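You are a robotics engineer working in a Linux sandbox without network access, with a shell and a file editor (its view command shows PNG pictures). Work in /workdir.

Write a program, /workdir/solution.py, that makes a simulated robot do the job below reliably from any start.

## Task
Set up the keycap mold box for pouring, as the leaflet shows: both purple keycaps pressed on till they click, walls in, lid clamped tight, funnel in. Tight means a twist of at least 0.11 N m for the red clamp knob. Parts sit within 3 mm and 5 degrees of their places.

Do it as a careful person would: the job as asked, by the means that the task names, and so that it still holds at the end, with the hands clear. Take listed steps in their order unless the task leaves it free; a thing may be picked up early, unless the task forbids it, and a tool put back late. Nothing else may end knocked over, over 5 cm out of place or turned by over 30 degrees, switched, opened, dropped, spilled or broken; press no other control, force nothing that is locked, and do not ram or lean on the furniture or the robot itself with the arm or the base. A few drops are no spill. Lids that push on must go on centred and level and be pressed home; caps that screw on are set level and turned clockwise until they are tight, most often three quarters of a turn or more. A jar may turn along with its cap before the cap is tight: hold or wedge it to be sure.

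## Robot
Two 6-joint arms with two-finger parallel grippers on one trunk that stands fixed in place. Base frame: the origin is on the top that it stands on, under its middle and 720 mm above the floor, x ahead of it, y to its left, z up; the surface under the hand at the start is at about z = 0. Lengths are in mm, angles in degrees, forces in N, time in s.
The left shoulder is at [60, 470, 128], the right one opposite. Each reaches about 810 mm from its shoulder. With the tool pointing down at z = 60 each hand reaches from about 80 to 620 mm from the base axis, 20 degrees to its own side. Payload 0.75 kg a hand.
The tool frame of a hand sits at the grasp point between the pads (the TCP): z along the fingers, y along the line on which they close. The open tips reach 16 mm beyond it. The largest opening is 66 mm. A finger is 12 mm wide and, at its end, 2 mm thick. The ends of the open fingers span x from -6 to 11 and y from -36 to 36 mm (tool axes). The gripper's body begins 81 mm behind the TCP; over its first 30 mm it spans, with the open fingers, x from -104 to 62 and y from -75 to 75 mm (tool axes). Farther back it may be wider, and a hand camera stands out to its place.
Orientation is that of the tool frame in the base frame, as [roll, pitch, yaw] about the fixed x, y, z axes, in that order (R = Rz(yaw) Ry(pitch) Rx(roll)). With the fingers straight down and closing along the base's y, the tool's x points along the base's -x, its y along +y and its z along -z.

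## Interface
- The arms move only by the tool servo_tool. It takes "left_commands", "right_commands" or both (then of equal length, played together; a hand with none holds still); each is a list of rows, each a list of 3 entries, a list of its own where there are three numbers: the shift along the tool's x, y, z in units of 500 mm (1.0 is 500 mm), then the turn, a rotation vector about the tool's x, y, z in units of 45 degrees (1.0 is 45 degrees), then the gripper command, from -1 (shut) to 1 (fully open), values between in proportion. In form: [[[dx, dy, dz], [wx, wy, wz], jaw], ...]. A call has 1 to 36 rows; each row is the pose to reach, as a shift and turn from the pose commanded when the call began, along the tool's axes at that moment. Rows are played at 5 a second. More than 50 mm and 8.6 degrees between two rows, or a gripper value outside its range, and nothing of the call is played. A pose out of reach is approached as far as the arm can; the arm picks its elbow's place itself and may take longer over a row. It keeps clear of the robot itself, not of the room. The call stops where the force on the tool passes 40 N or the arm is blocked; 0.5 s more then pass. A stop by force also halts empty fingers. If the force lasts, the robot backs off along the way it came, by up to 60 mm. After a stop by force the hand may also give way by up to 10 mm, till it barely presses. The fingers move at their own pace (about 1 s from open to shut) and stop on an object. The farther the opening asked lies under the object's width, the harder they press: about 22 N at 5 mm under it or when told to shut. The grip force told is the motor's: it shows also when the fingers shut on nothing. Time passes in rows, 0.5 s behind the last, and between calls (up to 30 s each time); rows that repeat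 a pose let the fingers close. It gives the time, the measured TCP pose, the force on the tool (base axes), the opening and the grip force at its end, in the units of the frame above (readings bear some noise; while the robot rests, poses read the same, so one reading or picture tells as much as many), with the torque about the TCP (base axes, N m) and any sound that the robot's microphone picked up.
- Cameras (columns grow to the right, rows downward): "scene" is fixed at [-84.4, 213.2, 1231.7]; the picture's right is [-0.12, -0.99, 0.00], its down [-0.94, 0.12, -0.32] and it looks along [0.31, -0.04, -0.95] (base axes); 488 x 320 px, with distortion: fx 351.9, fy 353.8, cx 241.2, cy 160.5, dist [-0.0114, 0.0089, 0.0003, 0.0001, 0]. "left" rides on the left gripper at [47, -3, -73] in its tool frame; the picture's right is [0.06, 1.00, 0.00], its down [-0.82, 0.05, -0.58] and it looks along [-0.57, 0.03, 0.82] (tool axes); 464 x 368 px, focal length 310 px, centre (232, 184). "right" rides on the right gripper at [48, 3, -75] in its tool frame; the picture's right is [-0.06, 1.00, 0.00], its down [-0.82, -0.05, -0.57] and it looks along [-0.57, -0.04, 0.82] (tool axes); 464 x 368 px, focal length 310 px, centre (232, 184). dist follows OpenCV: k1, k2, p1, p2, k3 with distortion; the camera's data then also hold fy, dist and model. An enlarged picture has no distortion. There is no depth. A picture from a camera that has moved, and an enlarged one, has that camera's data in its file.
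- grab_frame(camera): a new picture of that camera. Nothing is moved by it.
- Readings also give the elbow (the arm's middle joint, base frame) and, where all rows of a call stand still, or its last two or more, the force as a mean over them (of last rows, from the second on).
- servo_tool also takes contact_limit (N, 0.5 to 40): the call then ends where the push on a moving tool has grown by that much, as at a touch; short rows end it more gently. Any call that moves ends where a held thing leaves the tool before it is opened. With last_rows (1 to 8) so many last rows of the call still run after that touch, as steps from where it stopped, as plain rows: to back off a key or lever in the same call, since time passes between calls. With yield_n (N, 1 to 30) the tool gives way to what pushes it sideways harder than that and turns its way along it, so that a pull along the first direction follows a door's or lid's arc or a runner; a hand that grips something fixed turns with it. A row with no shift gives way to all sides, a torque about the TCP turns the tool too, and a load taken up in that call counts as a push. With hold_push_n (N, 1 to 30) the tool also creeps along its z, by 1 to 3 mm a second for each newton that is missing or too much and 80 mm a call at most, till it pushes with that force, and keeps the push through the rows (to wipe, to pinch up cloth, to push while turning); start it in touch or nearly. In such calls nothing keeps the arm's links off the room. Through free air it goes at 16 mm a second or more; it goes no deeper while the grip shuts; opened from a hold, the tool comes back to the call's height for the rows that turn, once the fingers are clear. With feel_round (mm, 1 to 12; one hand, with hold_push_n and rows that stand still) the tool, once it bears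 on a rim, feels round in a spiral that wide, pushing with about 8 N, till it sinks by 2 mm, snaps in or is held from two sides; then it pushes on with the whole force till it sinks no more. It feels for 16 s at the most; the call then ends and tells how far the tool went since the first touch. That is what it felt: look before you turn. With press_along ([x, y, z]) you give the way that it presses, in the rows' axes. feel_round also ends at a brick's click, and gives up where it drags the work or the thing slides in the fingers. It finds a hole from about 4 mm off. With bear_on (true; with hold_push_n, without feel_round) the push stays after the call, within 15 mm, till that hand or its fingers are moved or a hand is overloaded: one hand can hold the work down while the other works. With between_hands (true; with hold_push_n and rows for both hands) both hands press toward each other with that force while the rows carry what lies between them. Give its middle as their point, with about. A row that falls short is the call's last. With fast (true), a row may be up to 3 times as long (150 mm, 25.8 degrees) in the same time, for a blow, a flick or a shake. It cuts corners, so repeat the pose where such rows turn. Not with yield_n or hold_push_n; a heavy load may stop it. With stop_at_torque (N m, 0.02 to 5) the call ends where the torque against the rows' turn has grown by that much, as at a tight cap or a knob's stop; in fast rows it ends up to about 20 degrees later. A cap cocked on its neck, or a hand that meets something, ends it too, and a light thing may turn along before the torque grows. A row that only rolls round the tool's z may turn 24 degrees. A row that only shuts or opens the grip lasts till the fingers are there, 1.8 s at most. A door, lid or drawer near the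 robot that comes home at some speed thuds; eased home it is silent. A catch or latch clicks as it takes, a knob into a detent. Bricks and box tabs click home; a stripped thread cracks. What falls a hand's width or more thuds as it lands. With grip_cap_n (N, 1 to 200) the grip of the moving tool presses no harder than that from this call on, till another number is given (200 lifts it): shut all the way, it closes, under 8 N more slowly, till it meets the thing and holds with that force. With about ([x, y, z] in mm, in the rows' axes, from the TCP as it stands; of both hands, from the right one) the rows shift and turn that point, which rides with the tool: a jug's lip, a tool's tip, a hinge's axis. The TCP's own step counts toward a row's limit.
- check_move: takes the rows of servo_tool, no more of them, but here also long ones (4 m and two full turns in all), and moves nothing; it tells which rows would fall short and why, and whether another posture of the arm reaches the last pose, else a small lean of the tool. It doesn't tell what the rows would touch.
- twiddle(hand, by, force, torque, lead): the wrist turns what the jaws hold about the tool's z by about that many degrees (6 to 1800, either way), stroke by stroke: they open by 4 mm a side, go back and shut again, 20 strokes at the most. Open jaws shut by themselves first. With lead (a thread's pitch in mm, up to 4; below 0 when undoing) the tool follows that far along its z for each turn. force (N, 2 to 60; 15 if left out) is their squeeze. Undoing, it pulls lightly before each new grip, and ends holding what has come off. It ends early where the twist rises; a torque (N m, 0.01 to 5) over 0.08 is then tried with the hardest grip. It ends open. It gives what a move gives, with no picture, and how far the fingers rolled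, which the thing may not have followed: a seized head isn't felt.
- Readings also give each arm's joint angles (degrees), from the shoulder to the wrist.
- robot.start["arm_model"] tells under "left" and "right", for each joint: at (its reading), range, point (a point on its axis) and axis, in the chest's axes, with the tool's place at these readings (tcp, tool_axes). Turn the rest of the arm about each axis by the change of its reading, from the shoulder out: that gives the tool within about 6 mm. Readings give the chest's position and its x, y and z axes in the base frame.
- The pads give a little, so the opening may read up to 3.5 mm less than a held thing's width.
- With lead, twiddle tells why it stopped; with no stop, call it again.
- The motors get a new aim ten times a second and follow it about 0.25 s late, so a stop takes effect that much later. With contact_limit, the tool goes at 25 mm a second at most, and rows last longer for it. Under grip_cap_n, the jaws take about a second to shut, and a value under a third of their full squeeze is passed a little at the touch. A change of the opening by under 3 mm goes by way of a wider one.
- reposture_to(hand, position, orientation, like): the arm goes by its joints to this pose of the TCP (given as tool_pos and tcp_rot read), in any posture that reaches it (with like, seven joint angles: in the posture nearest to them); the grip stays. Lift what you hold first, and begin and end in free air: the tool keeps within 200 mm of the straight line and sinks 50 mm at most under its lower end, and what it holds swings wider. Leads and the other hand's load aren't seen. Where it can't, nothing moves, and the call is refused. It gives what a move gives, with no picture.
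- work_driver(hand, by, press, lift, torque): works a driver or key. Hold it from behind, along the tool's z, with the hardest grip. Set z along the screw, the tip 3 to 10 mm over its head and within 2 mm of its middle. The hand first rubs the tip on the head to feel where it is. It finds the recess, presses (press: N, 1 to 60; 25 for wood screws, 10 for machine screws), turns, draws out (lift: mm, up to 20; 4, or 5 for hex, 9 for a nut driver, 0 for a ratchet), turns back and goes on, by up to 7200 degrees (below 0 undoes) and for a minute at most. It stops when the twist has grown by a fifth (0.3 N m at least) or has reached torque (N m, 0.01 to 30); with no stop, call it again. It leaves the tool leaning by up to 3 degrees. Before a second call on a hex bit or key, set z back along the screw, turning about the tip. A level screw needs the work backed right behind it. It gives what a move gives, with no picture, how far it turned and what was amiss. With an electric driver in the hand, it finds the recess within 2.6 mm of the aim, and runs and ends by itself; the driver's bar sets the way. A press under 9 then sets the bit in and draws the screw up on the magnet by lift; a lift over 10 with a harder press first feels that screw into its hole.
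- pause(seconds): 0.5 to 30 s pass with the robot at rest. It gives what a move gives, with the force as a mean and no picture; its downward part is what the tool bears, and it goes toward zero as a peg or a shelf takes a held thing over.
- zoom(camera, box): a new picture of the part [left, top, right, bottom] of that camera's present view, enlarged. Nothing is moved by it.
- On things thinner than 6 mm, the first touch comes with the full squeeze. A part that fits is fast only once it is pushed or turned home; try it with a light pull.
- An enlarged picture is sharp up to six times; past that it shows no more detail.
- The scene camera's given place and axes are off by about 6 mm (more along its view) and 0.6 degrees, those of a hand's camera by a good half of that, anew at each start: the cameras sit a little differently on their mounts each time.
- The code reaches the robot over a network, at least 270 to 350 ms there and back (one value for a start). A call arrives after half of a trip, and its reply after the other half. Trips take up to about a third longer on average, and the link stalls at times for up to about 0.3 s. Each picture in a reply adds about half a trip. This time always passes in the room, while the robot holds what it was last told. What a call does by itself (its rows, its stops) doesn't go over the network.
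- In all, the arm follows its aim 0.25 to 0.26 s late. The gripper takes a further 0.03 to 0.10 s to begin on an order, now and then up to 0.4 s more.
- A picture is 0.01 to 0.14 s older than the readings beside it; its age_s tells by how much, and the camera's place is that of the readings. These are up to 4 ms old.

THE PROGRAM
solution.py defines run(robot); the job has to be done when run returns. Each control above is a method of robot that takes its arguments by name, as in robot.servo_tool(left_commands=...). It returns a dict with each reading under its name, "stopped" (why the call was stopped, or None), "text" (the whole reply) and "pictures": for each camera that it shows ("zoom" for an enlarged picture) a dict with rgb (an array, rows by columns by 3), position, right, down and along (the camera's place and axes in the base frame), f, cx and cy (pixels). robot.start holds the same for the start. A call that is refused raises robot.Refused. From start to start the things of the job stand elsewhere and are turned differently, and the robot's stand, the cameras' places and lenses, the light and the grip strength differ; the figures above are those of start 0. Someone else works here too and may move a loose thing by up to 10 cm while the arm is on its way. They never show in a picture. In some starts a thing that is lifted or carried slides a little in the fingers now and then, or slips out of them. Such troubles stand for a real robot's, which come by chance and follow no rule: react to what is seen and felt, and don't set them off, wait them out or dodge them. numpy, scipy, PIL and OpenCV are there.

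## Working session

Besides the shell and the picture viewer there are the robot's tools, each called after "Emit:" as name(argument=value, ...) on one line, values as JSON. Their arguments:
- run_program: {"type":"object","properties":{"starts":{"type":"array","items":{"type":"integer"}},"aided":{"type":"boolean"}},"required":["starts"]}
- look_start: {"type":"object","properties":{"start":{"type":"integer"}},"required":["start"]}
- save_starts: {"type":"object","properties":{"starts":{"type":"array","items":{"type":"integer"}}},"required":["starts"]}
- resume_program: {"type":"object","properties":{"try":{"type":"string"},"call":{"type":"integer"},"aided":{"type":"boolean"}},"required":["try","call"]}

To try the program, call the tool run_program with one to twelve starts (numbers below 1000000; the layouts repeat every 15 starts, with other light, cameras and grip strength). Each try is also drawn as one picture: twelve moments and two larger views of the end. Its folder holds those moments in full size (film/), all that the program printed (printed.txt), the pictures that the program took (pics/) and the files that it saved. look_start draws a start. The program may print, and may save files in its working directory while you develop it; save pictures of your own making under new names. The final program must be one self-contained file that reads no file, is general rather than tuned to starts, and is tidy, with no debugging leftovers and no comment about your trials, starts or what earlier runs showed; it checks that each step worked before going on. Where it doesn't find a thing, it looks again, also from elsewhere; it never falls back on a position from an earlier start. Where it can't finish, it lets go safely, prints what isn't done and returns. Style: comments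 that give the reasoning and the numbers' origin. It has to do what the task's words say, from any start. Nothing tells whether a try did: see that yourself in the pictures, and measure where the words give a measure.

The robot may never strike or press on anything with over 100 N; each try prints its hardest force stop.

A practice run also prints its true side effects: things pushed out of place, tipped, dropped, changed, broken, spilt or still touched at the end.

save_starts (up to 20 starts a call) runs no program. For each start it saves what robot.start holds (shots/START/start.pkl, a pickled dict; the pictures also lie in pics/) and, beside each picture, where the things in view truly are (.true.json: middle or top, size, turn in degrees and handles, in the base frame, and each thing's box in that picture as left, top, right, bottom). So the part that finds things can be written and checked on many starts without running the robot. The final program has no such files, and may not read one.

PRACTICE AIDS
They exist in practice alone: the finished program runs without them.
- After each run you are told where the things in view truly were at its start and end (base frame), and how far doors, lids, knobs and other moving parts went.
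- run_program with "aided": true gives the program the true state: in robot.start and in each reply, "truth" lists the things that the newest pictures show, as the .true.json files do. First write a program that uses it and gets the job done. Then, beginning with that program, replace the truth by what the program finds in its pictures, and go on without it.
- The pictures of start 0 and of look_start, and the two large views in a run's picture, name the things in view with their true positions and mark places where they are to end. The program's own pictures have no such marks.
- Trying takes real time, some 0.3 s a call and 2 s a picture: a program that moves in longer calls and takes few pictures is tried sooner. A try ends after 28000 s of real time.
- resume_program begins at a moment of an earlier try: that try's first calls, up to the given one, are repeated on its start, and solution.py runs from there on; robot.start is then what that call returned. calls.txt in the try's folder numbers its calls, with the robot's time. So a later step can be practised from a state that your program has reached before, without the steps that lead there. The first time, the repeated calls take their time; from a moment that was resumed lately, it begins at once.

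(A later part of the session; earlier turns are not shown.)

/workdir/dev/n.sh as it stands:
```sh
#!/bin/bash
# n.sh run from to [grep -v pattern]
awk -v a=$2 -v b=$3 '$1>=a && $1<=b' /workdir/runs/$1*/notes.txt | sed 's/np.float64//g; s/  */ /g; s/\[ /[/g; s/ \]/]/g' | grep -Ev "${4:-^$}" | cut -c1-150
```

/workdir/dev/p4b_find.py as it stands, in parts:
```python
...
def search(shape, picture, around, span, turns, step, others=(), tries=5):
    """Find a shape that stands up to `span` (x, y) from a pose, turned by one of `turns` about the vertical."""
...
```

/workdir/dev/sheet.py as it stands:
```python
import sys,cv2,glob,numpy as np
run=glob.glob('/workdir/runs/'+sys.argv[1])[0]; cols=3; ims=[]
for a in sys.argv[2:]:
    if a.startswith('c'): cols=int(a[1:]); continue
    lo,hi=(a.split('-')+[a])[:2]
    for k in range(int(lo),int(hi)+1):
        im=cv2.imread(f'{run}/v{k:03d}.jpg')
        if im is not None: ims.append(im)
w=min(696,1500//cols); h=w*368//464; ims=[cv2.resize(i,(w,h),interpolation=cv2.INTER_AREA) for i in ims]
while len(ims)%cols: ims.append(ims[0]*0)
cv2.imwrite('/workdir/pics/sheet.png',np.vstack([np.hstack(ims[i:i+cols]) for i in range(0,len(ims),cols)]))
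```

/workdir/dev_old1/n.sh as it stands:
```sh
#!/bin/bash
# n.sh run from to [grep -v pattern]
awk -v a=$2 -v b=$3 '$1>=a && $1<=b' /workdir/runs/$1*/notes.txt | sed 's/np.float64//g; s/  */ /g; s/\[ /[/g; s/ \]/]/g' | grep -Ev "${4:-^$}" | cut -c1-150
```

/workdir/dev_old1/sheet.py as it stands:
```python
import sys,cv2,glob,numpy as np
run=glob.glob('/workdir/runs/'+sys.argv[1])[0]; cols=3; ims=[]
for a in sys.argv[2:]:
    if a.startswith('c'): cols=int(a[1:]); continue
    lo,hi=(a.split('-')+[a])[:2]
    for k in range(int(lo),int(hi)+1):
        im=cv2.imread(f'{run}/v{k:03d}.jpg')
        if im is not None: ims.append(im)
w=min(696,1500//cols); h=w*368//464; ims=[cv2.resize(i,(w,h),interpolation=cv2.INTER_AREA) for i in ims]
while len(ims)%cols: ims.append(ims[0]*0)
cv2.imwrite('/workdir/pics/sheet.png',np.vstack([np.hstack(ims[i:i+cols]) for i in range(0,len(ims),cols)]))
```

```bash
cd /workdir; for k in 2 3; do echo "== $k"; awk '/===== knob/{c++} c>=1' runs/017_start$k/notes.txt | grep -E "=====|stroke|  knob|fine|TROUBLE|STOP|HEARD|in place" | sed 's/np.float64//g; s/  */ /g; s/\[ /[/g; s/ \]/]/g' | cut -c1-70 | head -75 | paste -sd'|' | sed 's/| */|/g'; cat runs/017_start$k/printed.txt | tail -5 | cut -c1-600; done
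```

```text
== 2
328 ===== knob|334 TROUBLE the knob isn't where it was|373 in place 0.9 259 [0.31 -0.15 2.38 -1.2 0.47 0.]|375 in place 0.9 262 [-0.26 0.8 3.02 -0.6 0.93 -0.]|380 knob left -160 160 3.02|386 stroke 318.6 0.04 23.8|394 stroke 320.11 -0.0 23.4|402 stroke 319.95 -0.01 23.9|408 in place 0.89 262 [0.08 0.88 0.81 -0.53 0.66 -0.]|413 knob left -160 160 0.81|419 stroke 318.94 0.02 23.8|427 stroke 319.97 0.05 23.8|435 stroke 319.04 0.06 23.8|441 in place 0.91 229 [0.46 -0.51 -0.88 0.27 0.23 -0.]|446 knob left -160 160 -0.88|452 stroke 319.3 0.05 24.1|460 stroke 319.3 0.07 24.5|468 STOP stopped in row 14 (left hand): the torque grew by the amount |468 stroke 299.87 -0.11 24.8|473 in place 0.92 208 [-0.3 -0.22 -3.15 0.2 -0.01 0.]|478 knob left -160 160 -3.15|481 fine 0.05 -0.04|482 fine 0.05 -0.18|483 fine 0.08 -0.39|484 fine 0.06 -0.04|485 fine 0.06 -0.35|486 fine -0.0 -0.48|487 fine 0.08 -0.21|488 fine 0.02 -0.22|489 fine 0.02 -0.18|490 fine 0.03 -0.1|491 fine 0.05 -0.2|492 fine 0.03 -0.17|493 fine 0.04 -0.18|494 fine 0.0 -0.15|495 fine 0.04 -0.05|496 fine 0.05 0.04|502 in place 0.92 200 [-0.42 -0.26 -3.58 0.22 -0.14 -0.]|507 knob left -160 160 -3.58|512 STOP stopped in row 16 (left hand): the torque grew by the amount |512 stroke 139.15 -0.02 24.6|517 in place 0.93 204 [-0.5 -0.17 -3.19 0.11 -0.24 -0.]|522 knob left -160 160 -3.19|525 fine 0.05 -0.61|526 fine 0.06 -0.52|527 fine 0.05 -0.6|528 fine 0.08 -0.99|529 fine 0.28 -2.4|530 fine 0.36 -2.53|536 in place 1.0 159 [0.17 -0.1 -3.45 0.1 0.18 0.]|536 ===== knob|566 TROUBLE the mold wasn't where it had been|582 TROUBLE the mold wasn't where it had been|598 TROUBLE the mold wasn't where it had been|618 TROUBLE the mold wasn't where it had been|636 TROUBLE the mold wasn't where it had been|675 TROUBLE the mold wasn't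 where it had been|691 TROUBLE the mold wasn't where it had been|707 TROUBLE the mold wasn't where it had been
! the keycap isn't where it was; ! the knob isn't where it was; ! the mold wasn't where it had been; ! the mold wasn't where it had been; ! the mold wasn't where it had been; ! the mold wasn't where it had been; ! the mold wasn't where it had been; ! the mold wasn't where it had been; ! the mold wasn't where it had been; ! the mold wasn't where it had been; Stopped, as the mold wasn't where it had been. Not done: knob, funnel
== 3
389 ===== knob|420 in place 0.99 166 [0.04 0.6 4.57 -0.54 0.04 -0.]|422 in place 0.91 263 [-0.05 0.64 3.4 -0.27 1.35 -0.]|427 knob right -160 35 3.4|432 stroke 194.6 -0.0 24.1|440 stroke 194.08 0.02 24.3|448 stroke 194.41 0.05 24.0|456 stroke 193.91 -0.04 23.7|462 in place 0.87 262 [0.34 0.64 1.36 -0.28 1.17 -0.]|467 knob right -160 35 1.36|472 stroke 193.75 0.04 24.9|480 stroke 193.58 0.06 23.6|488 stroke 194.42 0.04 24.7|496 stroke 193.99 0.03 23.8|502 in place 0.93 230 [0.44 -0.78 -0.39 0.38 0.77 0.]|507 knob right -160 35 -0.39|512 stroke 194.56 0.02 24.4|520 stroke 193.76 0.09 24.0|528 STOP stopped in row 3 (right hand): the torque grew by the amount |528 stroke 190.43 -0.23 23.7|533 in place 0.95 227 [0.34 -0.81 -1.53 0.54 0.89 0.]|538 knob right -160 35 -1.53|541 fine 0.13 -1.06|542 fine 0.29 -1.93|543 fine 0.39 -2.53|549 in place 1.0 166 [0.64 -0.68 -0.71 0.62 0.61 0.]|549 ===== knob|580 in place 0.9 256 [0.18 -1.5 4.68 -0.4 1.03 0.]|582 in place 0.8 264 [0.47 -1.18 4.72 0.94 0.35 0.]|587 knob right -160 160 4.72|592 stroke 318.64 0.05 24.7|600 stroke 319.22 0.06 23.9|608 stroke 320.34 0.07 23.7|615 in place 0.77 262 [0.5 -1.06 2.2 1.02 -0.64 0.]|620 knob right -160 160 2.2|625 stroke 319.15 0.07 23.6|633 stroke 319.68 0.04 24.0|641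 stroke 319.79 0.09 23.7|648 in place 0.85 246 [0.06 -1.1 -0.07 0.91 0. -0.]|653 knob right -160 160 -0.07|658 STOP stopped in row 3 (right hand): the torque grew by the amount |658 stroke 185.3 -0.3 24.1|663 in place 0.91 228 [0.09 -1.14 -0.31 0.61 0.14 -0.]|668 knob right -160 160 -0.31|671 fine 0.28 -1.81|672 fine 0.32 -2.4|678 in place 1.0 166 [0.39 -0.96 -1.6 0.89 0.36 0.]|678 ===== funnel|718 in place 0.99 348 [0.19 -0.33 -1.71 0.59 0.3 -0.]
The mold box is ready for pouring.
```

```bash
cd /workdir; python3 - <<'E'
import pickle,numpy as np
for k in (2,3):
    L=pickle.load(open(f'runs/017_start{k}/log.pkl','rb')); last=None; out=[]
    for l in L[300:]:
        tr=l['r'].get('truth') or []
        d=tuple((a['name'][-8:],tuple(int(v) for v in a['centre']),a['tilt']) for a in tr if ('lid' in a['name'] or 'knob' in a['name']))
        z=tuple(sorted((n,c[2],t) for n,c,t in d))
        if z!=last and d: out.append(f"{l['n']}:"+' '.join(f'{n[-3:]}{zz}/{t}' for n,zz,t in z)); last=z
    print(k,' | '.join(out)[:2600])
print([a for a in tr if 'knob' in a['name']][:1])
E
```

```text
2 301:nob7/0 nob14/0 lid18/0 | 302:nob7/0 nob14/0 lid30/1 | 303:nob7/0 nob14/0 lid80/0 | 305:nob7/0 nob14/0 lid118/1 | 306:nob7/0 nob14/0 lid117/1 | 307:nob7/0 nob14/0 lid104/1 | 308:nob7/0 nob14/0 lid94/0 | 309:nob7/0 nob14/0 lid85/0 | 310:nob7/0 nob14/0 lid81/0 | 311:nob7/0 nob14/0 lid77/1 | 312:nob7/0 nob14/0 lid103/0 | 313:nob7/0 nob14/0 lid95/1 | 314:nob7/0 nob14/0 lid87/0 | 315:nob7/0 nob14/0 lid82/0 | 316:nob7/0 nob14/0 lid78/1 | 317:nob7/0 nob14/0 lid73/1 | 318:nob7/0 nob14/0 lid71/1 | 319:nob7/0 nob14/0 lid69/1 | 320:nob7/0 nob14/0 lid67/1 | 321:nob7/0 nob14/0 lid65/1 | 322:nob7/0 nob14/0 lid58/0 | 348:nob7/0 nob14/2 lid58/0 | 349:nob7/0 nob30/1 lid58/0 | 350:nob7/0 nob75/1 lid58/0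 | 352:nob7/0 nob98/3 lid58/0 | 354:nob7/0 nob110/3 lid58/0 | 355:nob7/0 nob103/3 lid58/0 | 356:nob7/0 nob96/3 lid58/0 | 357:nob7/0 nob91/3 lid58/0 | 358:nob7/0 nob89/4 lid58/0 | 360:nob7/0 nob113/3 lid58/0 | 361:nob7/0 nob105/3 lid58/0 | 362:nob7/0 nob96/4 lid58/0 | 363:nob7/0 nob92/4 lid58/0 | 364:nob7/0 nob90/4 lid58/0 | 366:nob7/0 nob83/4 lid58/0 | 367:nob7/0 nob76/3 lid58/0 | 368:nob7/0 nob74/0 lid58/0 | 385:nob7/0 nob73/0 lid58/0 | 393:nob7/0 nob72/0 lid58/0 | 402:nob7/0 nob71/0 lid58/0 | 419:nob7/0 nob70/0 lid58/0 | 427:nob7/0 nob69/0 lid58/0 | 435:nob7/0 nob68/0 lid59/2 | 437:nob7/0 nob68/0 lid58/1 | 438:nob7/0 nob68/0 lid58/0 | 452:nob7/0 nob68/0 lid59/1 | 458:nob7/0 nob67/0 lid59/1 | 459:nob7/0 nob67/0 lid60/3 | 460:nob7/0 nob67/0 lid61/5 | 462:nob7/0 nob67/0 lid61/4 | 463:nob7/0 nob67/0 lid61/5 | 465:nob7/0 nob67/0 lid62/5 | 466:nob7/0 nob67/0 lid61/5 | 467:nob7/0 nob66/0 lid64/7 | 468:nob7/0 nob66/0 lid65/9 | 470:nob7/0 nob66/0 lid66/10 | 483:nob7/0 nob66/0 lid67/11 | 512:nob7/0 nob65/0 lid70/14 | 527:nob7/0 nob65/0 lid69/14 | 549:nob24/0 nob65/0 lid69/14 | 550:nob65/0 nob70/1 lid69/14 | 552:nob65/0 nob105/2 lid69/14 | 554:nob65/0 nob289/0 lid69/14 | 565:nob65/0 nob139/17 lid69/14 | 568:nob65/0 nob101/1 lid69/14 | 570:nob65/0 nob289/0 lid69/14 | 571:nob65/0 nob288/0 lid69/14 | 581:nob65/0 nob139/18 lid69/14 | 584:nob65/0 nob102/1 lid69/14 | 586:nob65/0 nob286/0 lid69/14 | 592:nob65/0 nob285/0 lid69/14 | 597:nob65/0 nob139/18 lid69/14 | 598:nob65/0 nob138/18 lid69/14 | 599:nob65/0 nob139/18 lid69/14 | 600:nob65/0 nob101/1 lid69/14 | 602:nob65/0 nob289/0 lid69/14 | 613:nob65/0 nob138/18 lid69/14 | 615:nob65/0 nob98/35 lid69/14 | 617:nob65/0 nob101/35 lid69/14 | 619:nob65/0 nob100/35 lid69/14 | 620:nob65/0 nob98/3 lid69/14 | 622:nob65/0 nob290/0 lid69/14 | 633:nob65/0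 nob138/18 lid69/14 | 634:nob65/0 nob137/18 lid69/14 | 635:nob65/0 nob99/35 lid69/14 | 637:nob65
3 301:nob7/0 nob14/0 lid18/0 | 358:nob7/0 nob14/0 lid32/0 | 359:nob7/0 nob14/0 lid79/0 | 361:nob7/0 nob14/0 lid112/1 | 363:nob7/0 nob14/0 lid102/2 | 364:nob7/0 nob14/0 lid92/2 | 365:nob7/0 nob14/0 lid84/2 | 366:nob7/0 nob14/0 lid80/2 | 367:nob7/0 nob14/0 lid75/1 | 368:nob7/0 nob14/0 lid103/2 | 369:nob7/0 nob14/0 lid91/2 | 370:nob7/0 nob14/0 lid84/2 | 371:nob7/0 nob14/0 lid79/2 | 372:nob7/0 nob14/0 lid75/2 | 373:nob7/0 nob14/0 lid103/3 | 374:nob7/0 nob14/0 lid92/2 | 375:nob7/0 nob14/0 lid85/2 | 376:nob7/0 nob14/0 lid79/2 | 377:nob7/0 nob14/0 lid75/1 | 378:nob7/0 nob14/0 lid71/1 | 379:nob7/0 nob14/0 lid69/1 | 380:nob7/0 nob14/0 lid68/1 | 381:nob7/0 nob14/0 lid66/1 | 382:nob7/0 nob14/0 lid64/1 | 383:nob7/0 nob14/0 lid56/2 | 402:nob14/0 nob21/0 lid56/2 | 403:nob14/0 nob69/0 lid56/2 | 405:nob14/0 nob97/1 lid56/2 | 406:nob14/0 nob97/2 lid56/2 | 407:nob14/0 nob110/3 lid56/2 | 408:nob14/0 nob97/3 lid56/2 | 409:nob14/0 nob90/4 lid56/2 | 410:nob14/0 nob87/4 lid56/2 | 411:nob14/0 nob83/4 lid56/2 | 413:nob14/0 nob76/4 lid56/2 | 414:nob14/0 nob69/2 lid57/3 | 415:nob14/0 nob69/3 lid57/3 | 416:nob14/0 nob70/2 lid56/2 | 430:nob14/0 nob69/2 lid56/2 | 431:nob14/0 nob69/2 lid57/2 | 432:nob14/0 nob69/3 lid57/2 | 433:nob14/0 nob69/2 lid57/2 | 434:nob14/0 nob70/2 lid56/2 | 437:nob14/0 nob70/1 lid56/2 | 438:nob14/0 nob70/2 lid56/2 | 439:nob14/0 nob69/2 lid56/2 | 447:nob14/0 nob68/2 lid56/2 | 453:nob14/0 nob69/2 lid56/2 | 454:nob14/0 nob68/2 lid56/2 | 471:nob14/0 nob66/3 lid56/3 | 472:nob14/0 nob66/3 lid57/3 | 474:nob14/0 nob67/2 lid56/2 | 480:nob14/0 nob66/2 lid56/2 | 482:nob14/0 nob67/2 lid56/2 | 487:nob14/0 nob66/2 lid56/2 | 488:nob14/0 nob65/2 lid56/2 | 490:nob14/0 nob66/2 lid56/2 | 495:nob14/0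 nob65/2 lid56/2 | 496:nob14/0 nob65/2 lid57/3 | 497:nob14/0 nob65/2 lid57/2 | 498:nob14/0 nob66/2 lid56/2 | 510:nob14/0 nob65/2 lid56/2 | 511:nob14/0 nob65/1 lid56/1 | 512:nob14/0 nob65/2 lid56/2 | 519:nob14/0 nob64/2 lid56/2 | 522:nob14/0 nob65/2 lid56/2 | 526:nob14/0 nob64/2 lid56/2 | 540:nob14/0 nob62/4 lid56/4 | 545:nob14/0 nob64/2 lid56/2 | 562:nob29/1 nob64/2 lid56/2 | 563:nob64/2 nob76/1 lid56/2 | 565:nob64/2 nob103/2 lid56/2 | 567:nob64/2 nob117/1 lid56/2 | 568:nob64/2 nob103/1 lid56/2 | 569:nob64/2 nob95/2 lid56/2 | 570:nob64/2 nob91/2 lid56/2 | 571:nob64/2 nob88/2 lid56/2 | 573:nob64/2 nob81/2 lid56/2 | 574:nob64/2 nob74/2 lid56/2 | 591:nob64/2 nob73/1 lid56/2 | 593:nob64/2 nob73/2 lid56/2 | 600:nob64/2 nob72/2 lid56/2 | 605:nob64/2 nob72/1 lid56/2 | 608:nob64/2 nob71/1 lid56/2 | 609:nob64/2 nob71/2 lid56/2 | 624:nob64/2 nob71/1 lid56/2 | 625:nob65/1 nob70/1 lid56/1 | 626:nob
[{'name': 'red clamp knob', 'centre': [271.0, -58.0, 68.0], 'size': [26.0, 25.0, 14.0], 'yaw': -108.0, 'tilt': 1, 'foot_top_z': [61.0, 75.0]}]
```

```bash
cd /workdir; for k in 10 1; do echo "== $k"; awk '/===== knob/{c++} c>=1' runs/017_start$k/notes.txt | sed 's/np.float64//g; s/  */ /g; s/\[ /[/g; s/ \]/]/g; s/\.0\([],]\)/\1/g' | awk '/=====/{print; next} / knob (left|right)/{print; next} / stroke/{s=$1" s"int($3)" tw"$4" op"$5; getline; sub(/.*TRUE rel/,""); sub(/yaw.*base/,"B"); print s, $0; next} /TROUBLE/{print}' | head -64 | cut -c1-110; done
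```

```text
== 10
323 ===== knob
329 pick knob right 0.5 lean 5.38 tilt 5.38 height -0.19 [0.66 -0.4 1.2 5. 1.88 -5.57]
365 TROUBLE the knob doesn't get into its place
390 pick knob left 1.6 lean 11.95 tilt 0.05 height -0.05 [0.75 0.04 -0.07 0.05 -0.01 -7.36]
423 knob left 65 115 4.41
427 s49 tw0.07 op24.9  [-69.11 -0.82 62.] B [157, 0, 38] -4.0 3 est rel [68.26 -1. 62.56]
433 s49 tw0.08 op24.0  [-69.25 1.17 62.] B [157, -1, 38] -4.0 3 est rel [68.44 -1.08 61.68]
439 s49 tw0.05 op24.6  [-70.26 -0.12 62.] B [157, -1, 38] -5.0 3 est rel [68.15 -1.15 61.15]
445 s49 tw0.05 op24.7  [-70.26 -0.12 62.] B [157, -1, 38] -5.0 3 est rel [68.13 -1.02 61.05]
451 s49 tw0.04 op23.5  [-70.26 -0.12 62.] B [157, -1, 38] -5.0 3 est rel [68.45 -0.91 60.97]
457 s48 tw0.09 op25.0  [-70.26 -0.12 61.] B [157, -1, 38] -5.0 3 est rel [68.57 -1.01 60.87]
468 knob left 65 115 3.73
472 s49 tw0.06 op24.7  [-70.26 -0.12 61.] B [157, -1, 38] -5.0 3 est rel [67.76 -0.25 62.54]
478 s49 tw0.06 op23.8  [-69.26 -0.04 61.] B [156, -1, 38] -5.0 3 est rel [67.93 -0.44 61.45]
484 s49 tw0.05 op24.8  [-70.34 0.87 61.] B [156, -1, 38] -5.0 3 est rel [68.22 -0.89 60.74]
490 s49 tw0.04 op24.0  [-70.35 -0.36 61.] B [156, -1, 38] -6.0 3 est rel [68.39 -1.01 59.84]
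496 s48 tw0.04 op24.3  [-70.35 -0.36 61.] B [156, -1, 38] -6.0 3 est rel [68.48 -0.9 59.45]
502 s49 tw0.06 op24.8  [-70.35 -0.36 61.] B [156, -1, 38] -6.0 3 est rel [68.39 -0.81 59.14]
513 knob left 70 115 3.14
517 s44 tw0.06 op23.7  [-69.35 -0.25 62.] B [155, -1, 37] -6.0 3 est rel [68.01 -1.22 61.1]
523 s44 tw0.08 op24.2  [-69.35 -0.25 61.] B [155, -1, 37] -6.0 3 est rel [67.76 -0.94 60.29]
529 s44 tw0.06 op24.8  [-69.46 0.74 61.] B [155, -1, 37] -6.0 3 est rel [67.34 -0.98 59.87]
535 s43 tw0.02 op24.9  [-70.45 -0.59 61.] B [155, -1, 37] -7.0 3 est rel [68.06 -1.87 59.59]
541 s43 tw0.06 op23.7  [-70.45 -0.59 61.] B [155, -1, 37] -7.0 3 est rel [67.9 -1.48 59.58]
547 s44 tw0.01 op24.0  [-69.46 -0.47 61.] B [154, -1, 37] -7.0 3 est rel [68.21 -1.05 59.]
558 knob left 70 115 1.86
562 s44 tw0.07 op24.9  [-69.58 -0.69 61.] B [154, -1, 37] -8.0 3 est rel [66.65 -0.86 59.03]
568 s44 tw0.04 op24.5  [-69.58 -0.69 61.] B [154, -1, 37] -8.0 3 est rel [66.71 -0.45 58.53]
574 s44 tw0.04 op23.9  [-69.58 -0.69 61.] B [153, -1, 37] -8.0 3 est rel [66.12 -0.52 58.21]
580 s44 tw0.03 op24.2  [-69.58 -0.69 60.] B [153, -1, 37] -8.0 3 est rel [66.8 -0.81 57.72]
586 s43 tw0.03 op24.7  [-69.72 0.3 60.] B [153, -2, 37] -8.0 3 est rel [67.36 -0.96 57.75]
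592 s43 tw0.08 op24.9  [-68.73 0.44 60.] B [152, -2, 37] -8.0 3 est rel [67.28 -0.62 57.65]
603 knob left 70 120 1.21
607 s50 tw0.07 op23.7  [-68.59 -0.55 60.] B [152, -2, 37] -8.0 3 est rel [67.38 0.71 59.98]
613 s49 tw0.05 op24.9  [-69.72 0.3 60.] B [152, -2, 37] -8.0 3 est rel [66.37 0.18 59.24]
619 s49 tw0.05 op24.4  [-69.71 -0.92 60.] B [152, -2, 37] -9.0 3 est rel [66.22 0.02 58.62]
625 s48 tw0.04 op23.9  [-69.71 -0.92 60.] B [152, -2, 37] -9.0 3 est rel [66.62 0.05 58.53]
631 s49 tw0.07 op24.7  [-69.72 0.3 60.] B [152, -2, 37] -8.0 3 est rel [67.01 0.31 58.15]
637 s49 tw0.03 op24.2  [-69.72 0.3 59.] B [152, -2, 37] -8.0 3 est rel [66.91 0.39 57.85]
648 knob left 70 115 0.28
652 s44 tw0.08 op23.8  [-69.72 0.3 59.] B [152, -2, 37] -8.0 3 est rel [67.49 -0.26 58.38]
658 s43 tw0.1 op24.9  [-68.73 -0.76 59.] B [151, -2, 37] -9.0 3 est rel [67.8 -0.75 57.89]
664 s44 tw0.06 op25.0  [-68.73 -0.76 59.] B [151, -2, 37] -9.0 3 est rel [67.49 -0.72 57.46]
670 s43 tw0.04 op24.4  [-68.73 -0.76 59.] B [151, -2, 37] -9.0 3 est rel [67.92 -0.64 57.19]
676 s44 tw0.06 op23.5  [-69.87 0.07 59.] B [151, -2, 37] -9.0 3 est rel [67.78 -1.09 57.08]
682 s44 tw0.06 op24.4  [-69.71 -0.92 59.] B [151, -2, 37] -9.0 3 est rel [67.89 -0.97 56.58]
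693 knob left 70 115 -0.15
697 s44 tw0.06 op24.9  [-69.87 0.07 59.] B [151, -3, 37] -9.0 3 est rel [67.82 -0.2 59.43]
703 s44 tw0.07 op24.9  [-69.87 0.07 58.] B [151, -3, 37] -9.0 3 est rel [67.13 0.01 58.21]
709 s44 tw0.07 op23.9  [-69.87 0.07 58.] B [151, -3, 37] -9.0 3 est rel [67.31 -0.12 57.2]
715 s43 tw0.06 op23.8  [-69.87 0.07 58.] B [151, -3, 37] -9.0 3 est rel [67.86 -0.25 56.93]
721 s44 tw0.08 op24.5  [-68.88 -0.98 58.] B [150, -3, 37] -10.0 3 est rel [68.24 -0.49 56.54]
727 s44 tw0.06 op24.8  [-69.05 0.01 58.] B [150, -3, 37] -10.0 3 est rel [67.94 -0.67 56.42]
738 knob left 75 115 -0.35
742 s39 tw0.1 op24.0  [-69.05 0.01 58.] B [150, -3, 37] -10.0 3 est rel [67.55 -0.34 57.35]
748 s39 tw-0.0 op23.6  [-69.05 0.01 58.] B [150, -3, 37] -10.0 3 est rel [67.88 -0.28 57.07]
754 s39 tw0.09 op24.1  [-69.05 0.01 58.] B [150, -3, 37] -10.0 3 est rel [67.09 -0.32 56.73]
760 s33 tw-0.23 op23.9  [-70.04 -0.16 58.] B [150, -3, 37] -10.0 3 est rel [67.52 -0.15 55.95]
770 knob left 75 115 -0.79
781 ===== knob
788 pick knob right 0.5 lean 0.04 tilt 0.04 height -0.12 [-0.12 0.75 -0.08 -0.01 -0.03 6.73]
820 knob right -160 160 3.72
825 s318 tw0.07 op24.2  [65.76 0.29 69.] B [151, -4, 37] -9.0 3 est rel [-71.36 0.95 60.39]
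833 s318 tw0.04 op24.0  [65.62 0.13 69.] B [152, -5, 37] -8.0 3 est rel [-72.28 1.78 58.62]
== 1
319 ===== knob
325 pick knob left 0.1 lean 5.17 tilt 5.17 height -4.5 [0.36 -0.15 -3.16 -4.08 -3.06 -0.59]
357 knob left -160 160 2.63
363 s318 tw-0.06 op23.8  [67.74 -0.58 66.] B [243, 149, 40] 82.0 0 est rel [68.86 -1.34 60.77]
371 s320 tw0.07 op23.8  [67.74 -0.58 65.] B [243, 149, 40] 82.0 0 est rel [69.53 0.24 58.98]
379 s319 tw-0.03 op23.8  [67.6 0.41 64.] B [244, 149, 40] 82.0 0 est rel [69.1 -0.18 57.59]
390 knob left -160 160 0.68
396 s319 tw-0.04 op23.8  [68.59 0.55 63.] B [244, 148, 40] 82.0 0 est rel [68.6 -1.59 59.01]
404 s318 tw0.11 op24.1  [68.59 0.55 62.] B [244, 148, 40] 82.0 0 est rel [68.73 -0.04 56.73]
412 s319 tw0.07 op24.5  [67.6 0.41 61.] B [244, 148, 40] 82.0 0 est rel [68.75 0.51 55.63]
423 knob left -160 160 -1.28
429 s319 tw-0.07 op24.9  [67.6 0.41 61.] B [244, 148, 40] 82.0 0 est rel [68.95 -0.79 56.86]
437 s319 tw0.09 op24.9  [68.47 0.35 60.] B [244, 147, 40] 83.0 0 est rel [68.82 0.09 55.77]
445 s312 tw-0.15 op23.6  [68.59 -0.65 59.] B [243, 147, 40] 83.0 0 est rel [68.73 0.08 54.68]
455 knob left -160 160 -1.22
489 TROUBLE the knob wasn't where it had been
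496 knob left -160 160 2.03
501 s165 tw-0.04 op24.8  [68.15 -0.51 58.] B [223, 152, 40] 68.0 0 est rel [66.82 1.35 58.14]
516 TROUBLE the knob wasn't where it had been
523 knob left -160 160 5.99
528 s5 tw-0.11 op26.0  [67.78 0.42 58.] B [224, 152, 40] 68.0 0 est rel [66.73 0.63 63.95]
538 knob left -160 160 5.44
552 ===== knob
558 pick knob left 1.3 lean 0.06 tilt 0.06 height 0.07 [2.62 0.76 -1.78 -0.19 8.79 -5.43]
580 TROUBLE the mold wasn't where it had been
594 TROUBLE the mold wasn't where it had been
607 TROUBLE the mold wasn't where it had been
621 TROUBLE the mold wasn't where it had been
635 TROUBLE the mold wasn't where it had been
649 TROUBLE the mold wasn't where it had been
662 TROUBLE the mold wasn't where it had been
675 TROUBLE the mold wasn't where it had been
```

```bash
cd /workdir; for k in 10 3; do echo "== $k"; awk '/===== knob/{c++} c>=2' runs/017_start$k/notes.txt | sed 's/np.float64//g; s/  */ /g; s/\[ /[/g; s/ \]/]/g; s/\.0\([],]\)/\1/g' | awk '/=====/{print; next} / knob (left|right)/{print; next} / stroke/{s=$1" s"int($3)" tw"$4" op"$5; getline; sub(/.*TRUE rel/,""); sub(/yaw.*base/,"B"); print s, $0; next} /TROUBLE|located [0-9.]* [0-9]/{print}' | sed -n '5,34p' | cut -c1-110; done
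```

```text
== 10
813 located 0.95 206 [-0.29 0.17 -0.03 0.01 -0.24 1.08] free 0.94 0.58 
815 located 0.87 1328 [-2.29 -0.92 -0.66 0.38 0.63 0.23] free 0.86 0.14 
820 knob right -160 160 3.72
825 s318 tw0.07 op24.2  [65.76 0.29 69.] B [151, -4, 37] -9.0 3 est rel [-71.36 0.95 60.39]
833 s318 tw0.04 op24.0  [65.62 0.13 69.] B [152, -5, 37] -8.0 3 est rel [-72.28 1.78 58.62]
841 s318 tw0.08 op23.9  [66.48 0.1 68.] B [153, -7, 37] -7.0 3 est rel [-74.3 2.28 56.62]
848 located 0.84 1351 [2.64 -2.29 0.13 0.58 -0.32 2.18] free 0.87 0.14 
853 knob right -160 160 1.55
858 s319 tw0.05 op24.2  [66.91 -0.54 65.] B [157, -6, 38] -9.0 2 est rel [-75.36 4.39 57.56]
866 s318 tw0.19 op24.3  [66.1 -0.53 65.] B [158, -5, 38] -10.0 2 est rel [-75.65 4.04 56.06]
871 TROUBLE the fingers didn't close on the knob as they should
876 located 0.26 1324 [-2.07 -1.89 1.74 -1.34 -0.08 -0.15] free 0.81 0.15 [-17.76 -4.97 0.8 -0.65 -0.3 -3.45]
890 located 0.87 737 [-0.8 1.78 10.86 0.66 0.32 -1.16] free 0.88 0.35 
890 TROUBLE the knob wasn't where it had been
892 located 0.77 1341 [0.07 0.2 0.31 0.61 -0.55 0.09] free 0.83 0.14 
897 knob right -160 160 -1.92
902 s319 tw0.07 op25.0  [67.08 -0.36 65.] B [133, -11, 37] -10.0 3 est rel [-69.37 0.51 56.74]
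909 s156 tw-0.15 op24.5  [67.08 -0.36 64.] B [133, -12, 37] -10.0 3 est rel [-69.29 -0.8 55.87]
914 located 0.79 1341 [-0.25 -0.39 0.09 -0.03 -0. -0.11] free 0.87 0.14 [-2.52 0.93 -1.68 1.12 0.97 -0.22]
919 knob right -160 160 -1.49
930 located 0.88 441 [2.46 -0.6 1.06 -1.63 -0.24 -0.08] free 0.93 0.4 
930 ===== funnel
948 located 0.98 300 [-5.53 0.91 0.5 0.19 0.1 0.88] free 0.97 0.41 
954 located 0.87 527 [0.15 0.07 -0.39 0.08 0.16 0.17] free 0.89 0.29 
965 located 0.88 800 [0.1 -0.38 0.13 -0.13 -0.2 0.13] free 0.88 0.37 
== 3
580 located 0.87 337 [-0.12 0.03 0.77 0.36 -0.05 -0.71] free 0.97 0.53 [0.17 0.83 0.21 1.39 -0.3 -0.46]
582 located 0.9 1341 [-0.81 -0.2 0.05 0.09 -0.41 -0.44] free 0.91 0.15 
587 knob right -160 160 4.72
592 s318 tw0.05 op24.7  [67.19 0.31 68.] B [197, -54, 38] 4.0 2 est rel [-69.35 0.96 62.3]
600 s319 tw0.06 op23.9  [67.12 0.49 67.] B [198, -54, 38] 3.0 2 est rel [-69.77 2.73 60.14]
608 s320 tw0.07 op23.7  [67.12 0.49 66.] B [199, -55, 38] 3.0 2 est rel [-70.55 3.73 58.42]
615 located 0.9 1361 [2.27 -1.15 0.11 0.14 0.03 -1.35] free 0.9 0.14 
620 knob right -160 160 2.2
625 s319 tw0.07 op23.6  [67.01 -0.17 65.] B [202, -56, 38] 1.0 1 est rel [-71.38 4.79 59.74]
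633 s319 tw0.04 op24.0  [68.01 -0.19 64.] B [202, -56, 38] 1.0 1 est rel [-71.54 4.52 57.92]
641 s319 tw0.09 op23.7  [68.02 0.81 63.] B [202, -56, 38] 1.0 1 est rel [-71.75 4.06 56.71]
648 located 0.83 1358 [0.7 -0.97 -1.91 0.28 0.64 -2.16] free 0.91 0.14 [3.35 -1.12 0.07 0.14 0.09 -2.17]
653 knob right -160 160 -0.07
658 s185 tw-0.3 op24.1  [67.01 0.17 63.] B [203, -56, 38] -1.0 1 est rel [-71.41 -0.22 58.16]
663 located 0.91 1356 [0.6 -0.46 0.01 0.05 0.15 -1.97] free 0.91 0.14 
668 knob right -160 160 -0.31
678 located 0.96 447 [2.51 -0.33 -0.32 -0.21 0.12 -0.97] free 0.96 0.4 
678 ===== funnel
695 located 0.84 852 [-0.17 0.5 -1.58 -0.57 0.86 0.65] free 0.81 0.29 
701 located 0.8 734 [-0.61 -0.26 0.8 -0.12 -0.52 -0.25] free 0.82 0.26 
707 located 0.8 751 [0.02 -0.04 0.43 -0.03 -0.03 -0.02] free 0.83 0.25 
718 located 0.86 908 [0.33 -0.35 0.1 -0.07 0.08 0.05] free 0.89 0.27 
```

```bash
cd /workdir; for k in 1 2 3 7 10; do echo "== $k"; awk '/===== lid/{c=1} /===== knob/{c=0} c' runs/017_start$k/notes.txt | grep -E "down -5|HEARD|in place" | sed 's/np.float64//g; s/  */ /g; s/\[ /[/g' | cut -c1-110; done; grep -h HEARD runs/017_start{1,2,3,10}/notes.txt | cut -d' ' -f3- | sort | uniq -c; ls runs/016_start2 runs/015_start2| grep -v "^v"; python3 - <<'E'
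import pickle,glob,numpy as np
for r in sorted(glob.glob('runs/01[3-6]_*')):
    try: L=pickle.load(open(r+'/log.pkl','rb'))
    except Exception as e: print(r,e); continue
    last=None; out=[]
    for l in L:
        tr=l['r'].get('truth') or []
        z=tuple(sorted((a['name'][-3:],int(a['centre'][2]),a['tilt']) for a in tr if ('lid' in a['name'] or 'knob' in a['name']) and a['centre'][2]>40))
        if z!=last and z: out.append(f"{l['n']}:"+' '.join(f'{n}{zz}/{t}' for n,zz,t in z)); last=z
    print(r,len(L),' | '.join(out[-9:]))
E
```

```text
== 1
313 down -5.0 0 5.02 [0.86 0.02] [-0.9, 2.3, 17.4]
319 in place 1.0 336 [-0.32 0.1 0.77 -0.02 0.12 0.06]
== 2
322 down -5.0 0 5.62 [1.04 0.63] [-1.2, 2.3, 19.5]
328 in place 1.0 345 [-0.52 -0.27 0.36 -0.15 0.05 0.4 ]
== 3
383 down -5.0 0 5.71 [1.11 0.69] [-1.0, 1.8, 14.5]
389 in place 1.0 363 [-0.69 -0.41 -0.24 -0.21 0.16 0.06]
== 7
358 down -5.0 0 12.14 [3.8 7.2] [0.7, 6.7, 16.2]
359 down -5.0 2 12.27 [4.65 7.34] [2.4, 9.2, 16.3]
392 down -5.0 0 4.29 [2.07 -0.64] [0.4, 6.1, 11.4]
398 in place 0.96 323 [-0.32 0.7 -0.42 0.06 0.42 0.19]
== 10
317 down -5.0 0 5.3 [3.23 0.4 ] [-0.6, 1.7, 14.0]
323 in place 0.99 331 [1.52 -0.05 -0.74 -0.32 -0.09 0.63]
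      8 snap
runs/015_start2:
film
film.png
pics
printed.txt
solution.py

runs/016_start2:
calls.txt
film
film.png
log.pkl
notes.txt
pics
printed.txt
solution.py
state1.pkl
state10.pkl
state11.pkl
state12.pkl
state13.pkl
state14.pkl
state15.pkl
state16.pkl
state17.pkl
state18.pkl
state19.pkl
state2.pkl
state20.pkl
state21.pkl
state22.pkl
state23.pkl
state24.pkl
state25.pkl
state26.pkl
state27.pkl
state28.pkl
state29.pkl
state3.pkl
state4.pkl
state5.pkl
state6.pkl
state7.pkl
state8.pkl
state9.pkl
runs/013_start1 [Errno 2] No such file or directory: 'runs/013_start1/log.pkl'
runs/014_start1 241 223:nob107/3 | 224:nob98/3 | 225:nob89/3 | 226:nob87/3 | 227:nob84/4 | 229:nob80/5 | 230:nob76/5 | 231:nob74/0 | 233:nob73/0
runs/015_start1 [Errno 2] No such file or directory: 'runs/015_start1/log.pkl'
runs/015_start2 [Errno 2] No such file or directory: 'runs/015_start2/log.pkl'
runs/015_start4 [Errno 2] No such file or directory: 'runs/015_start4/log.pkl'
runs/016_start1 571 486:lid58/0 nob68/0 nob69/0 | 493:lid58/0 nob68/0 nob68/0 | 505:lid58/0 nob67/0 nob68/0 | 514:lid58/0 nob68/0 nob68/0 | 515:lid58/0 nob67/0 nob68/0 | 516:lid58/1 nob68/0 nob69/0 | 518:lid58/1 nob68/1 nob69/0 | 519:lid58/1 nob68/0 nob69/0 | 522:lid58/0 nob67/0 nob68/0
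runs/016_start2 648 545:nob74/0 nob104/1 | 546:nob74/0 nob97/2 | 547:nob74/0 nob91/1 | 548:nob74/0 nob88/1 | 549:nob74/0 nob88/0 | 551:nob74/0 nob107/1 | 552:nob74/0 nob99/1 | 553:nob74/0 nob89/0 | 554:nob74/0 nob88/0
runs/016_start4 595 385:lid87/2 | 386:lid76/0 | 411:lid76/0 nob74/1 | 412:lid76/0 nob75/1 | 413:lid76/0 nob103/7 | 415:lid76/0 nob86/0 | 429:lid76/0 nob68/0 nob86/0 | 431:lid76/0 nob86/0 nob103/3 | 433:lid76/0 nob86/0 nob100/0
```

```bash
cd /workdir; python3 - <<'E'
import re,glob
for k in (0,1,2,3,7,10,11):
    kind=None; seq=[]
    for l in open(f'runs/017_start{k}/notes.txt'):
        l=l.replace('np.float64','')
        if '=====' in l or 'lined up' in l:
            if seq and (kind!='long wall' and kind!='short wall' or any('c' in s for s in seq)): print(k,kind,' '.join(seq))
            seq=[]
            if '=====' in l: kind=l.split('=====')[1].strip()
        m=re.search(r'down (\S+) (\S+) (\S+) \[\s*(\S+)\s+(\S+)\s*\] \[(\S+), (\S+), (\S+)\]',l)
        if m: seq.append(f"{float(m[1]):.0f}{'c' if float(m[2]) else ''}:{float(m[3]):.1f}/{float(m[8]):.0f}")
        if 'HEARD' in l: seq.append('!')
    if seq: print(k,kind,' '.join(seq))
E
```

```text
0 keycap -3:4.0/9 ! -6:6.1/15
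0 keycap -3:3.1/10 ! -6:5.2/12
1 keycap ! -3:2.6/13
1 keycap ! -3:2.3/14
1 lid 16:-0.3/4 14:-0.4/4 12:-0.4/4 10:-0.0/4 8:-0.3/3 -5:5.0/17
1 knob 10:0.8/3 1:5.0/19
2 keycap -3:2.6/10 ! -6:4.7/17
2 keycap -3:2.4/6 ! -6:4.4/12
2 lid 16:-0.6/4 14:-0.4/3 12:-0.6/3 10:-0.5/3 8:-0.4/3 -5:5.6/20
2 knob 10:0.1/3 1:1.2/4
2 knob 10:10.5/20 10c:10.2/20
3 keycap -3:1.6/8 -6:4.5/12 ! -9:6.9/15
3 keycap -3:2.1/8 ! -6:4.3/14
3 short wall 31:1.0/1 29:2.5/1 29c:8.5/-2
3 short wall 31:3.8/0 31c:6.3/-2
3 short wall 31:5.2/2 31c:5.9/-2
3 short wall 31:0.5/11 29:2.4/11 29c:-1.3/2 27:-0.7/4 25:-0.0/4 23:0.5/4 -5:3.7/8
3 lid 16:0.0/3 14:-0.1/4 12:0.6/2 10:0.7/3 8:0.6/3 -5:5.7/14
3 knob 10:-0.4/4 1:1.3/6
3 knob 10:-0.1/4 1:1.8/10
3 funnel 9:0.1/4 7:0.1/4 5:0.4/3 3:-0.4/4 -5:3.8/14
7 keycap -3:2.0/8 ! -6:3.9/15
7 keycap -3:1.7/10 ! -6:4.0/13
7 short wall 31:-0.0/6 29:1.9/11 27:3.9/14 27c:3.9/8
7 short wall 31:0.5/3 29:2.3/10 29c:-4.0/-1 27:-2.0/1 25:-0.1/4 23:0.8/4 -5:3.4/13
7 lid 16:-0.3/3 14:-0.2/3 12:-0.8/6 10:0.7/5 8:-0.2/5 -5:12.1/16 -5c:12.3/16
7 lid 16:1.6/5 14:0.8/4 12:0.0/4 10:-0.4/2 8:-0.8/3 -5:4.3/11
7 knob 10:1.3/4 1:6.3/10
7 knob 10:4.4/10 10c:-1.8/1 1:6.3/15
10 keycap -3:2.5/9 ! -6:4.5/15
10 keycap -3:3.6/10 ! -6:5.5/16
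10 lid 16:3.1/11 16c:3.1/7
10 lid 16:0.1/3 14:0.9/3 12:1.1/2 10:0.9/2 8:0.9/3 -5:5.3/14
10 knob 10:0.1/3 1:6.0/14
10 knob 10:1.0/5 1:8.6/17 1c:3.5/11
10 knob 10:-0.4/5 1:5.5/13
10 funnel 9:0.5/4 7:0.7/4 5:0.7/4 3:0.3/3 -5:3.5/13
11 keycap -3:1.3/12 ! -6:3.6/20
11 keycap ! -3:2.2/17
11 short wall 31:0.7/4 29:2.2/10 27:4.1/13 27c:-3.5/-1 25:-1.5/2 23:0.3/3 -5:3.2/13
```

```bash
cd /workdir; dev/n.sh 017_start1 80 135 "level|leaning|located|in hand|TRUE rel|held|lined|down" | head -40; echo; dev/n.sh 017_start5 40 130 "level|leaning|located|in hand|TRUE rel|held|lined|down" | head -50
```

```text
80 in place 0.97 345 [0.11 0.54 -4.28 0.59 -0.51 -0.04]
80 v013 after
80 ===== keycap
83 free 0.9 345 [-0.06 0.15 -4.1 -0.03 -0.13 0.11] tilt 2.24 z -5.78
83 v014 keycap [0.86]
85 free 0.63 228 [-0.57 0.11 -0.44 2.86 3. -2.69] tilt 122.45 z 13.56
85 v015 keycap [0.6]
85 TROUBLE no grasp takes the keycap to its place
87 free 0.92 345 [-0.1 0.07 -2.79 -0.02 0.15 -0.19] tilt 2.43 z -3.53
87 v016 keycap [0.88]
89 free 0.69 300 [-1.1 1. 1.47 0.98 -0.11 0.52] tilt 1.45 z 5.99
89 v017 keycap [0.69]
91 free 0.9 338 [0. -0.02 -0.06 -0.2 -0.14 -0.07] tilt 3.99 z 3.15
91 v018 keycap [0.88]
96 free 0.89 360 [0.68 2.39 5.23 -2.12 -0.85 -1.74] tilt 2.31 z 5.31
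96 v019 close 0.84
96 pick keycap left 8.2 lean 0.1 tilt 0.1 height -1.01 [0.8 2.28 5.93 -0.06 0.1 -1.63]
96 TRUE [360.0, 344.0, 15.0] 130.0 0 est-true [-3.43 2.34 -1.62]
101 at [0.02 0.14 -0.35 -0.06 -0.02 0.32]
102 grip 16.3 32.5 [-0.18 0.23 -0.95 -0.07 -0.16 0.22]
105 slid? 0.8 264 [0.8 0.05 -0.1 -0.18 1.86 -0.41]
127 HEARD snap
133 in place 0.83 335 [-0.08 -0.02 -0.63 0.36 -0.33 -0.22]
133 v030 after
133 ===== long wall
135 free 0.79 309 [1.02 0.57 -0.32 7.53 -1.51 0.29] tilt 8.45 z 6.65
135 v031 long wall [0.75, (0.34)]
81 free 0.8 363 [-0.86 0.2 0.8 -0.39 0.71 -0.54] tilt 0.82 z 0.77
81 v013 close 0.84
81 pick keycap left 0.4 lean 0.01 tilt 0.01 height 0.38 [-0.86 0.08 0.4 0.02 -0.01 -0.3]
81 TRUE [67.0, 277.0, 8.0] 180.0 0 est-true [3.46 -2.36 -0.24]
86 at [-0.69 -0.46 0.23 -0.21 -0.07 -0.21]
87 grip 16.1 32.7 [-0.69 -0.16 -0.08 -0.11 -0.07 -0.21]
90 slid? 0.81 274 [0.21 0.12 -0.68 0.19 2.08 -0.04]
92 slid? 0.92 274 [0.43 0.14 -0.67 0.07 4.61 -0.09]
98 slid? 0.85 273 [0.15 0.08 -0.53 0.06 3.65 -0.38]
104 slid? 0.87 273 [0.12 0.09 -0.33 0.1 4.32 -0.36]
106 HEARD snap
112 in place 0.82 337 [-0.13 -0.03 -0.61 -0.04 -0.2 -0.35]
112 v022 after

40 view 0.86 1165 [-0.31 0.54 -0.17 0.45 0.37 -0.1]
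40 calibrated left 215 True 46 6 1.19 [-0. -0.59 -0.11 -2.64 -0.96 0.95] [154.61 173.93 6.62] 6.32
40 ===== keycap
42 free 0.93 209 [-0.25 -0.68 -2.24 1.46 0.37 -0.56] tilt 130.46 z 5.95
42 v001 keycap [0.89, (0.78)]
42 TROUBLE no grasp takes the keycap to its place
44 free 0.94 361 [0. -0.28 0.52 -3.37 0.05 -0.18] tilt 23.81 z 3.77
44 v002 keycap [0.94, (0.76)]
46 free 0.91 307 [1.78 0.72 2.95 -15.89 0.78 4.68] tilt 26.3 z 5.17
46 v003 keycap [(0.83), 0.91]
48 free 0.97 240 [-0.18 -2.03 -3.83 1.08 -3.14 1.94] tilt 139.37 z 2.55
48 v004 keycap [0.97, (0.76)]
48 TROUBLE no grasp takes the keycap to its place
50 free 0.94 360 [-0.01 -0.27 0.36 -3.17 0.23 -0.08] tilt 23.88 z 3.03
50 v005 keycap [0.94, (0.72)]
52 free 0.92 307 [1.54 0.35 2.3 -15.45 0.26 5.37] tilt 26.3 z 4.92
52 v006 keycap [(0.92), 0.92]
54 free 0.96 240 [-0.27 -1.84 -3.4 1.47 -1.06 1.96] tilt 139.41 z 5.05
54 v007 keycap [0.96, (0.73)]
54 TROUBLE no grasp takes the keycap to its place
56 free 0.93 361 [-0.02 -0.28 0.49 -3.29 0.59 0.] tilt 24.28 z 3.16
56 v008 keycap [0.94, (0.71)]
58 free 0.93 306 [1.8 0.97 2.84 -12.23 1.16 3.04] tilt 26.2 z 4.45
58 v009 keycap [(0.92), 0.93]
60 free 0.77 323 [-0.16 -1.74 -2.74 -3.58 2.31 -2.05] tilt 16.75 z -1.22
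60 v010 keycap [0.68, (0.74)]
64 free 0.56 313 [-0.39 3.01 11.09 11.6 -3.39 0.68] tilt 12.08 z 11.11
64 v011 close 0.56
64 pick keycap left 3.7 lean 15.17 tilt 12.08 height 8.9 [-1.57 -1.07 10.9 11.6 -3.39 0.68]
64 TRUE [178.0, 450.0, 11.0] 83.0 28 est-true [4.94 0.24 7.32]
64 TROUBLE the keycap isn't where it was
68 free 0.94 309 [0.14 -1.2 1.68 -13.53 1.71 0.75] tilt 24.94 z 5.97
68 v012 keycap [0.95, (0.75)]
72 free 0.92 304 [0.18 -0.61 2.63 -3.44 0.6 -0.1] tilt 28.35 z 6.66
72 v013 close 0.92
72 pick keycap left 8.2 lean 30.36 tilt 28.35 height 2.33 [0.38 0.48 2.05 -3.44 0.6 -0.1]
72 TRUE [178.0, 450.0, 11.0] 83.0 28 est-true [5.67 3.83 2.15]
77 at [0.08 0. 0.17 -0.04 0.04 0.34]
78 grip 15.3 32.9 [-0.42 -0.3 -0.14 -0.17 -0.12 -0.16]
90 HEARD snap
96 in place 0.92 319 [-0.05 0.07 -1.12 0.37 -0.39 0.09]
96 v020 after
96 ===== keycap
98 free 0.82 353 [-0.04 -0.04 -0.52 0.65 0.31 -0.02] tilt 5.02 z 1.96
98 v021 keycap [0.78]
102 free 0.93 309 [0.26 0.32 2.56 -0.26 -0.79 -1.27] tilt 0.82 z 2.63
102 v022 close 0.91
102 pick keycap left 5.8 lean 24.05 tilt 0.05 height 0.5 [0.24 0.24 0.43 -0.05 0.04 -1.42]
102 TRUE [183.0, 504.0, 8.0] 135.0 0 est-true [4.9 4.47 -0.12]
107 at [-0.01 0.5 1.29 0.01 -0.03 0.1]
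```

```bash
cd /workdir; python3 dev/sheet.py 017_start1 14-19 c3; cp pics/sheet.png /tmp/a.png; python3 dev/sheet.py 017_start5 1-4 10 11 c3; python3 -c "
import cv2,numpy as np
cv2.imwrite('/workdir/pics/sheet.png',np.vstack([cv2.imread('/tmp/a.png'),cv2.imread('/workdir/pics/sheet.png')]))"
```

```text
(no output)
```

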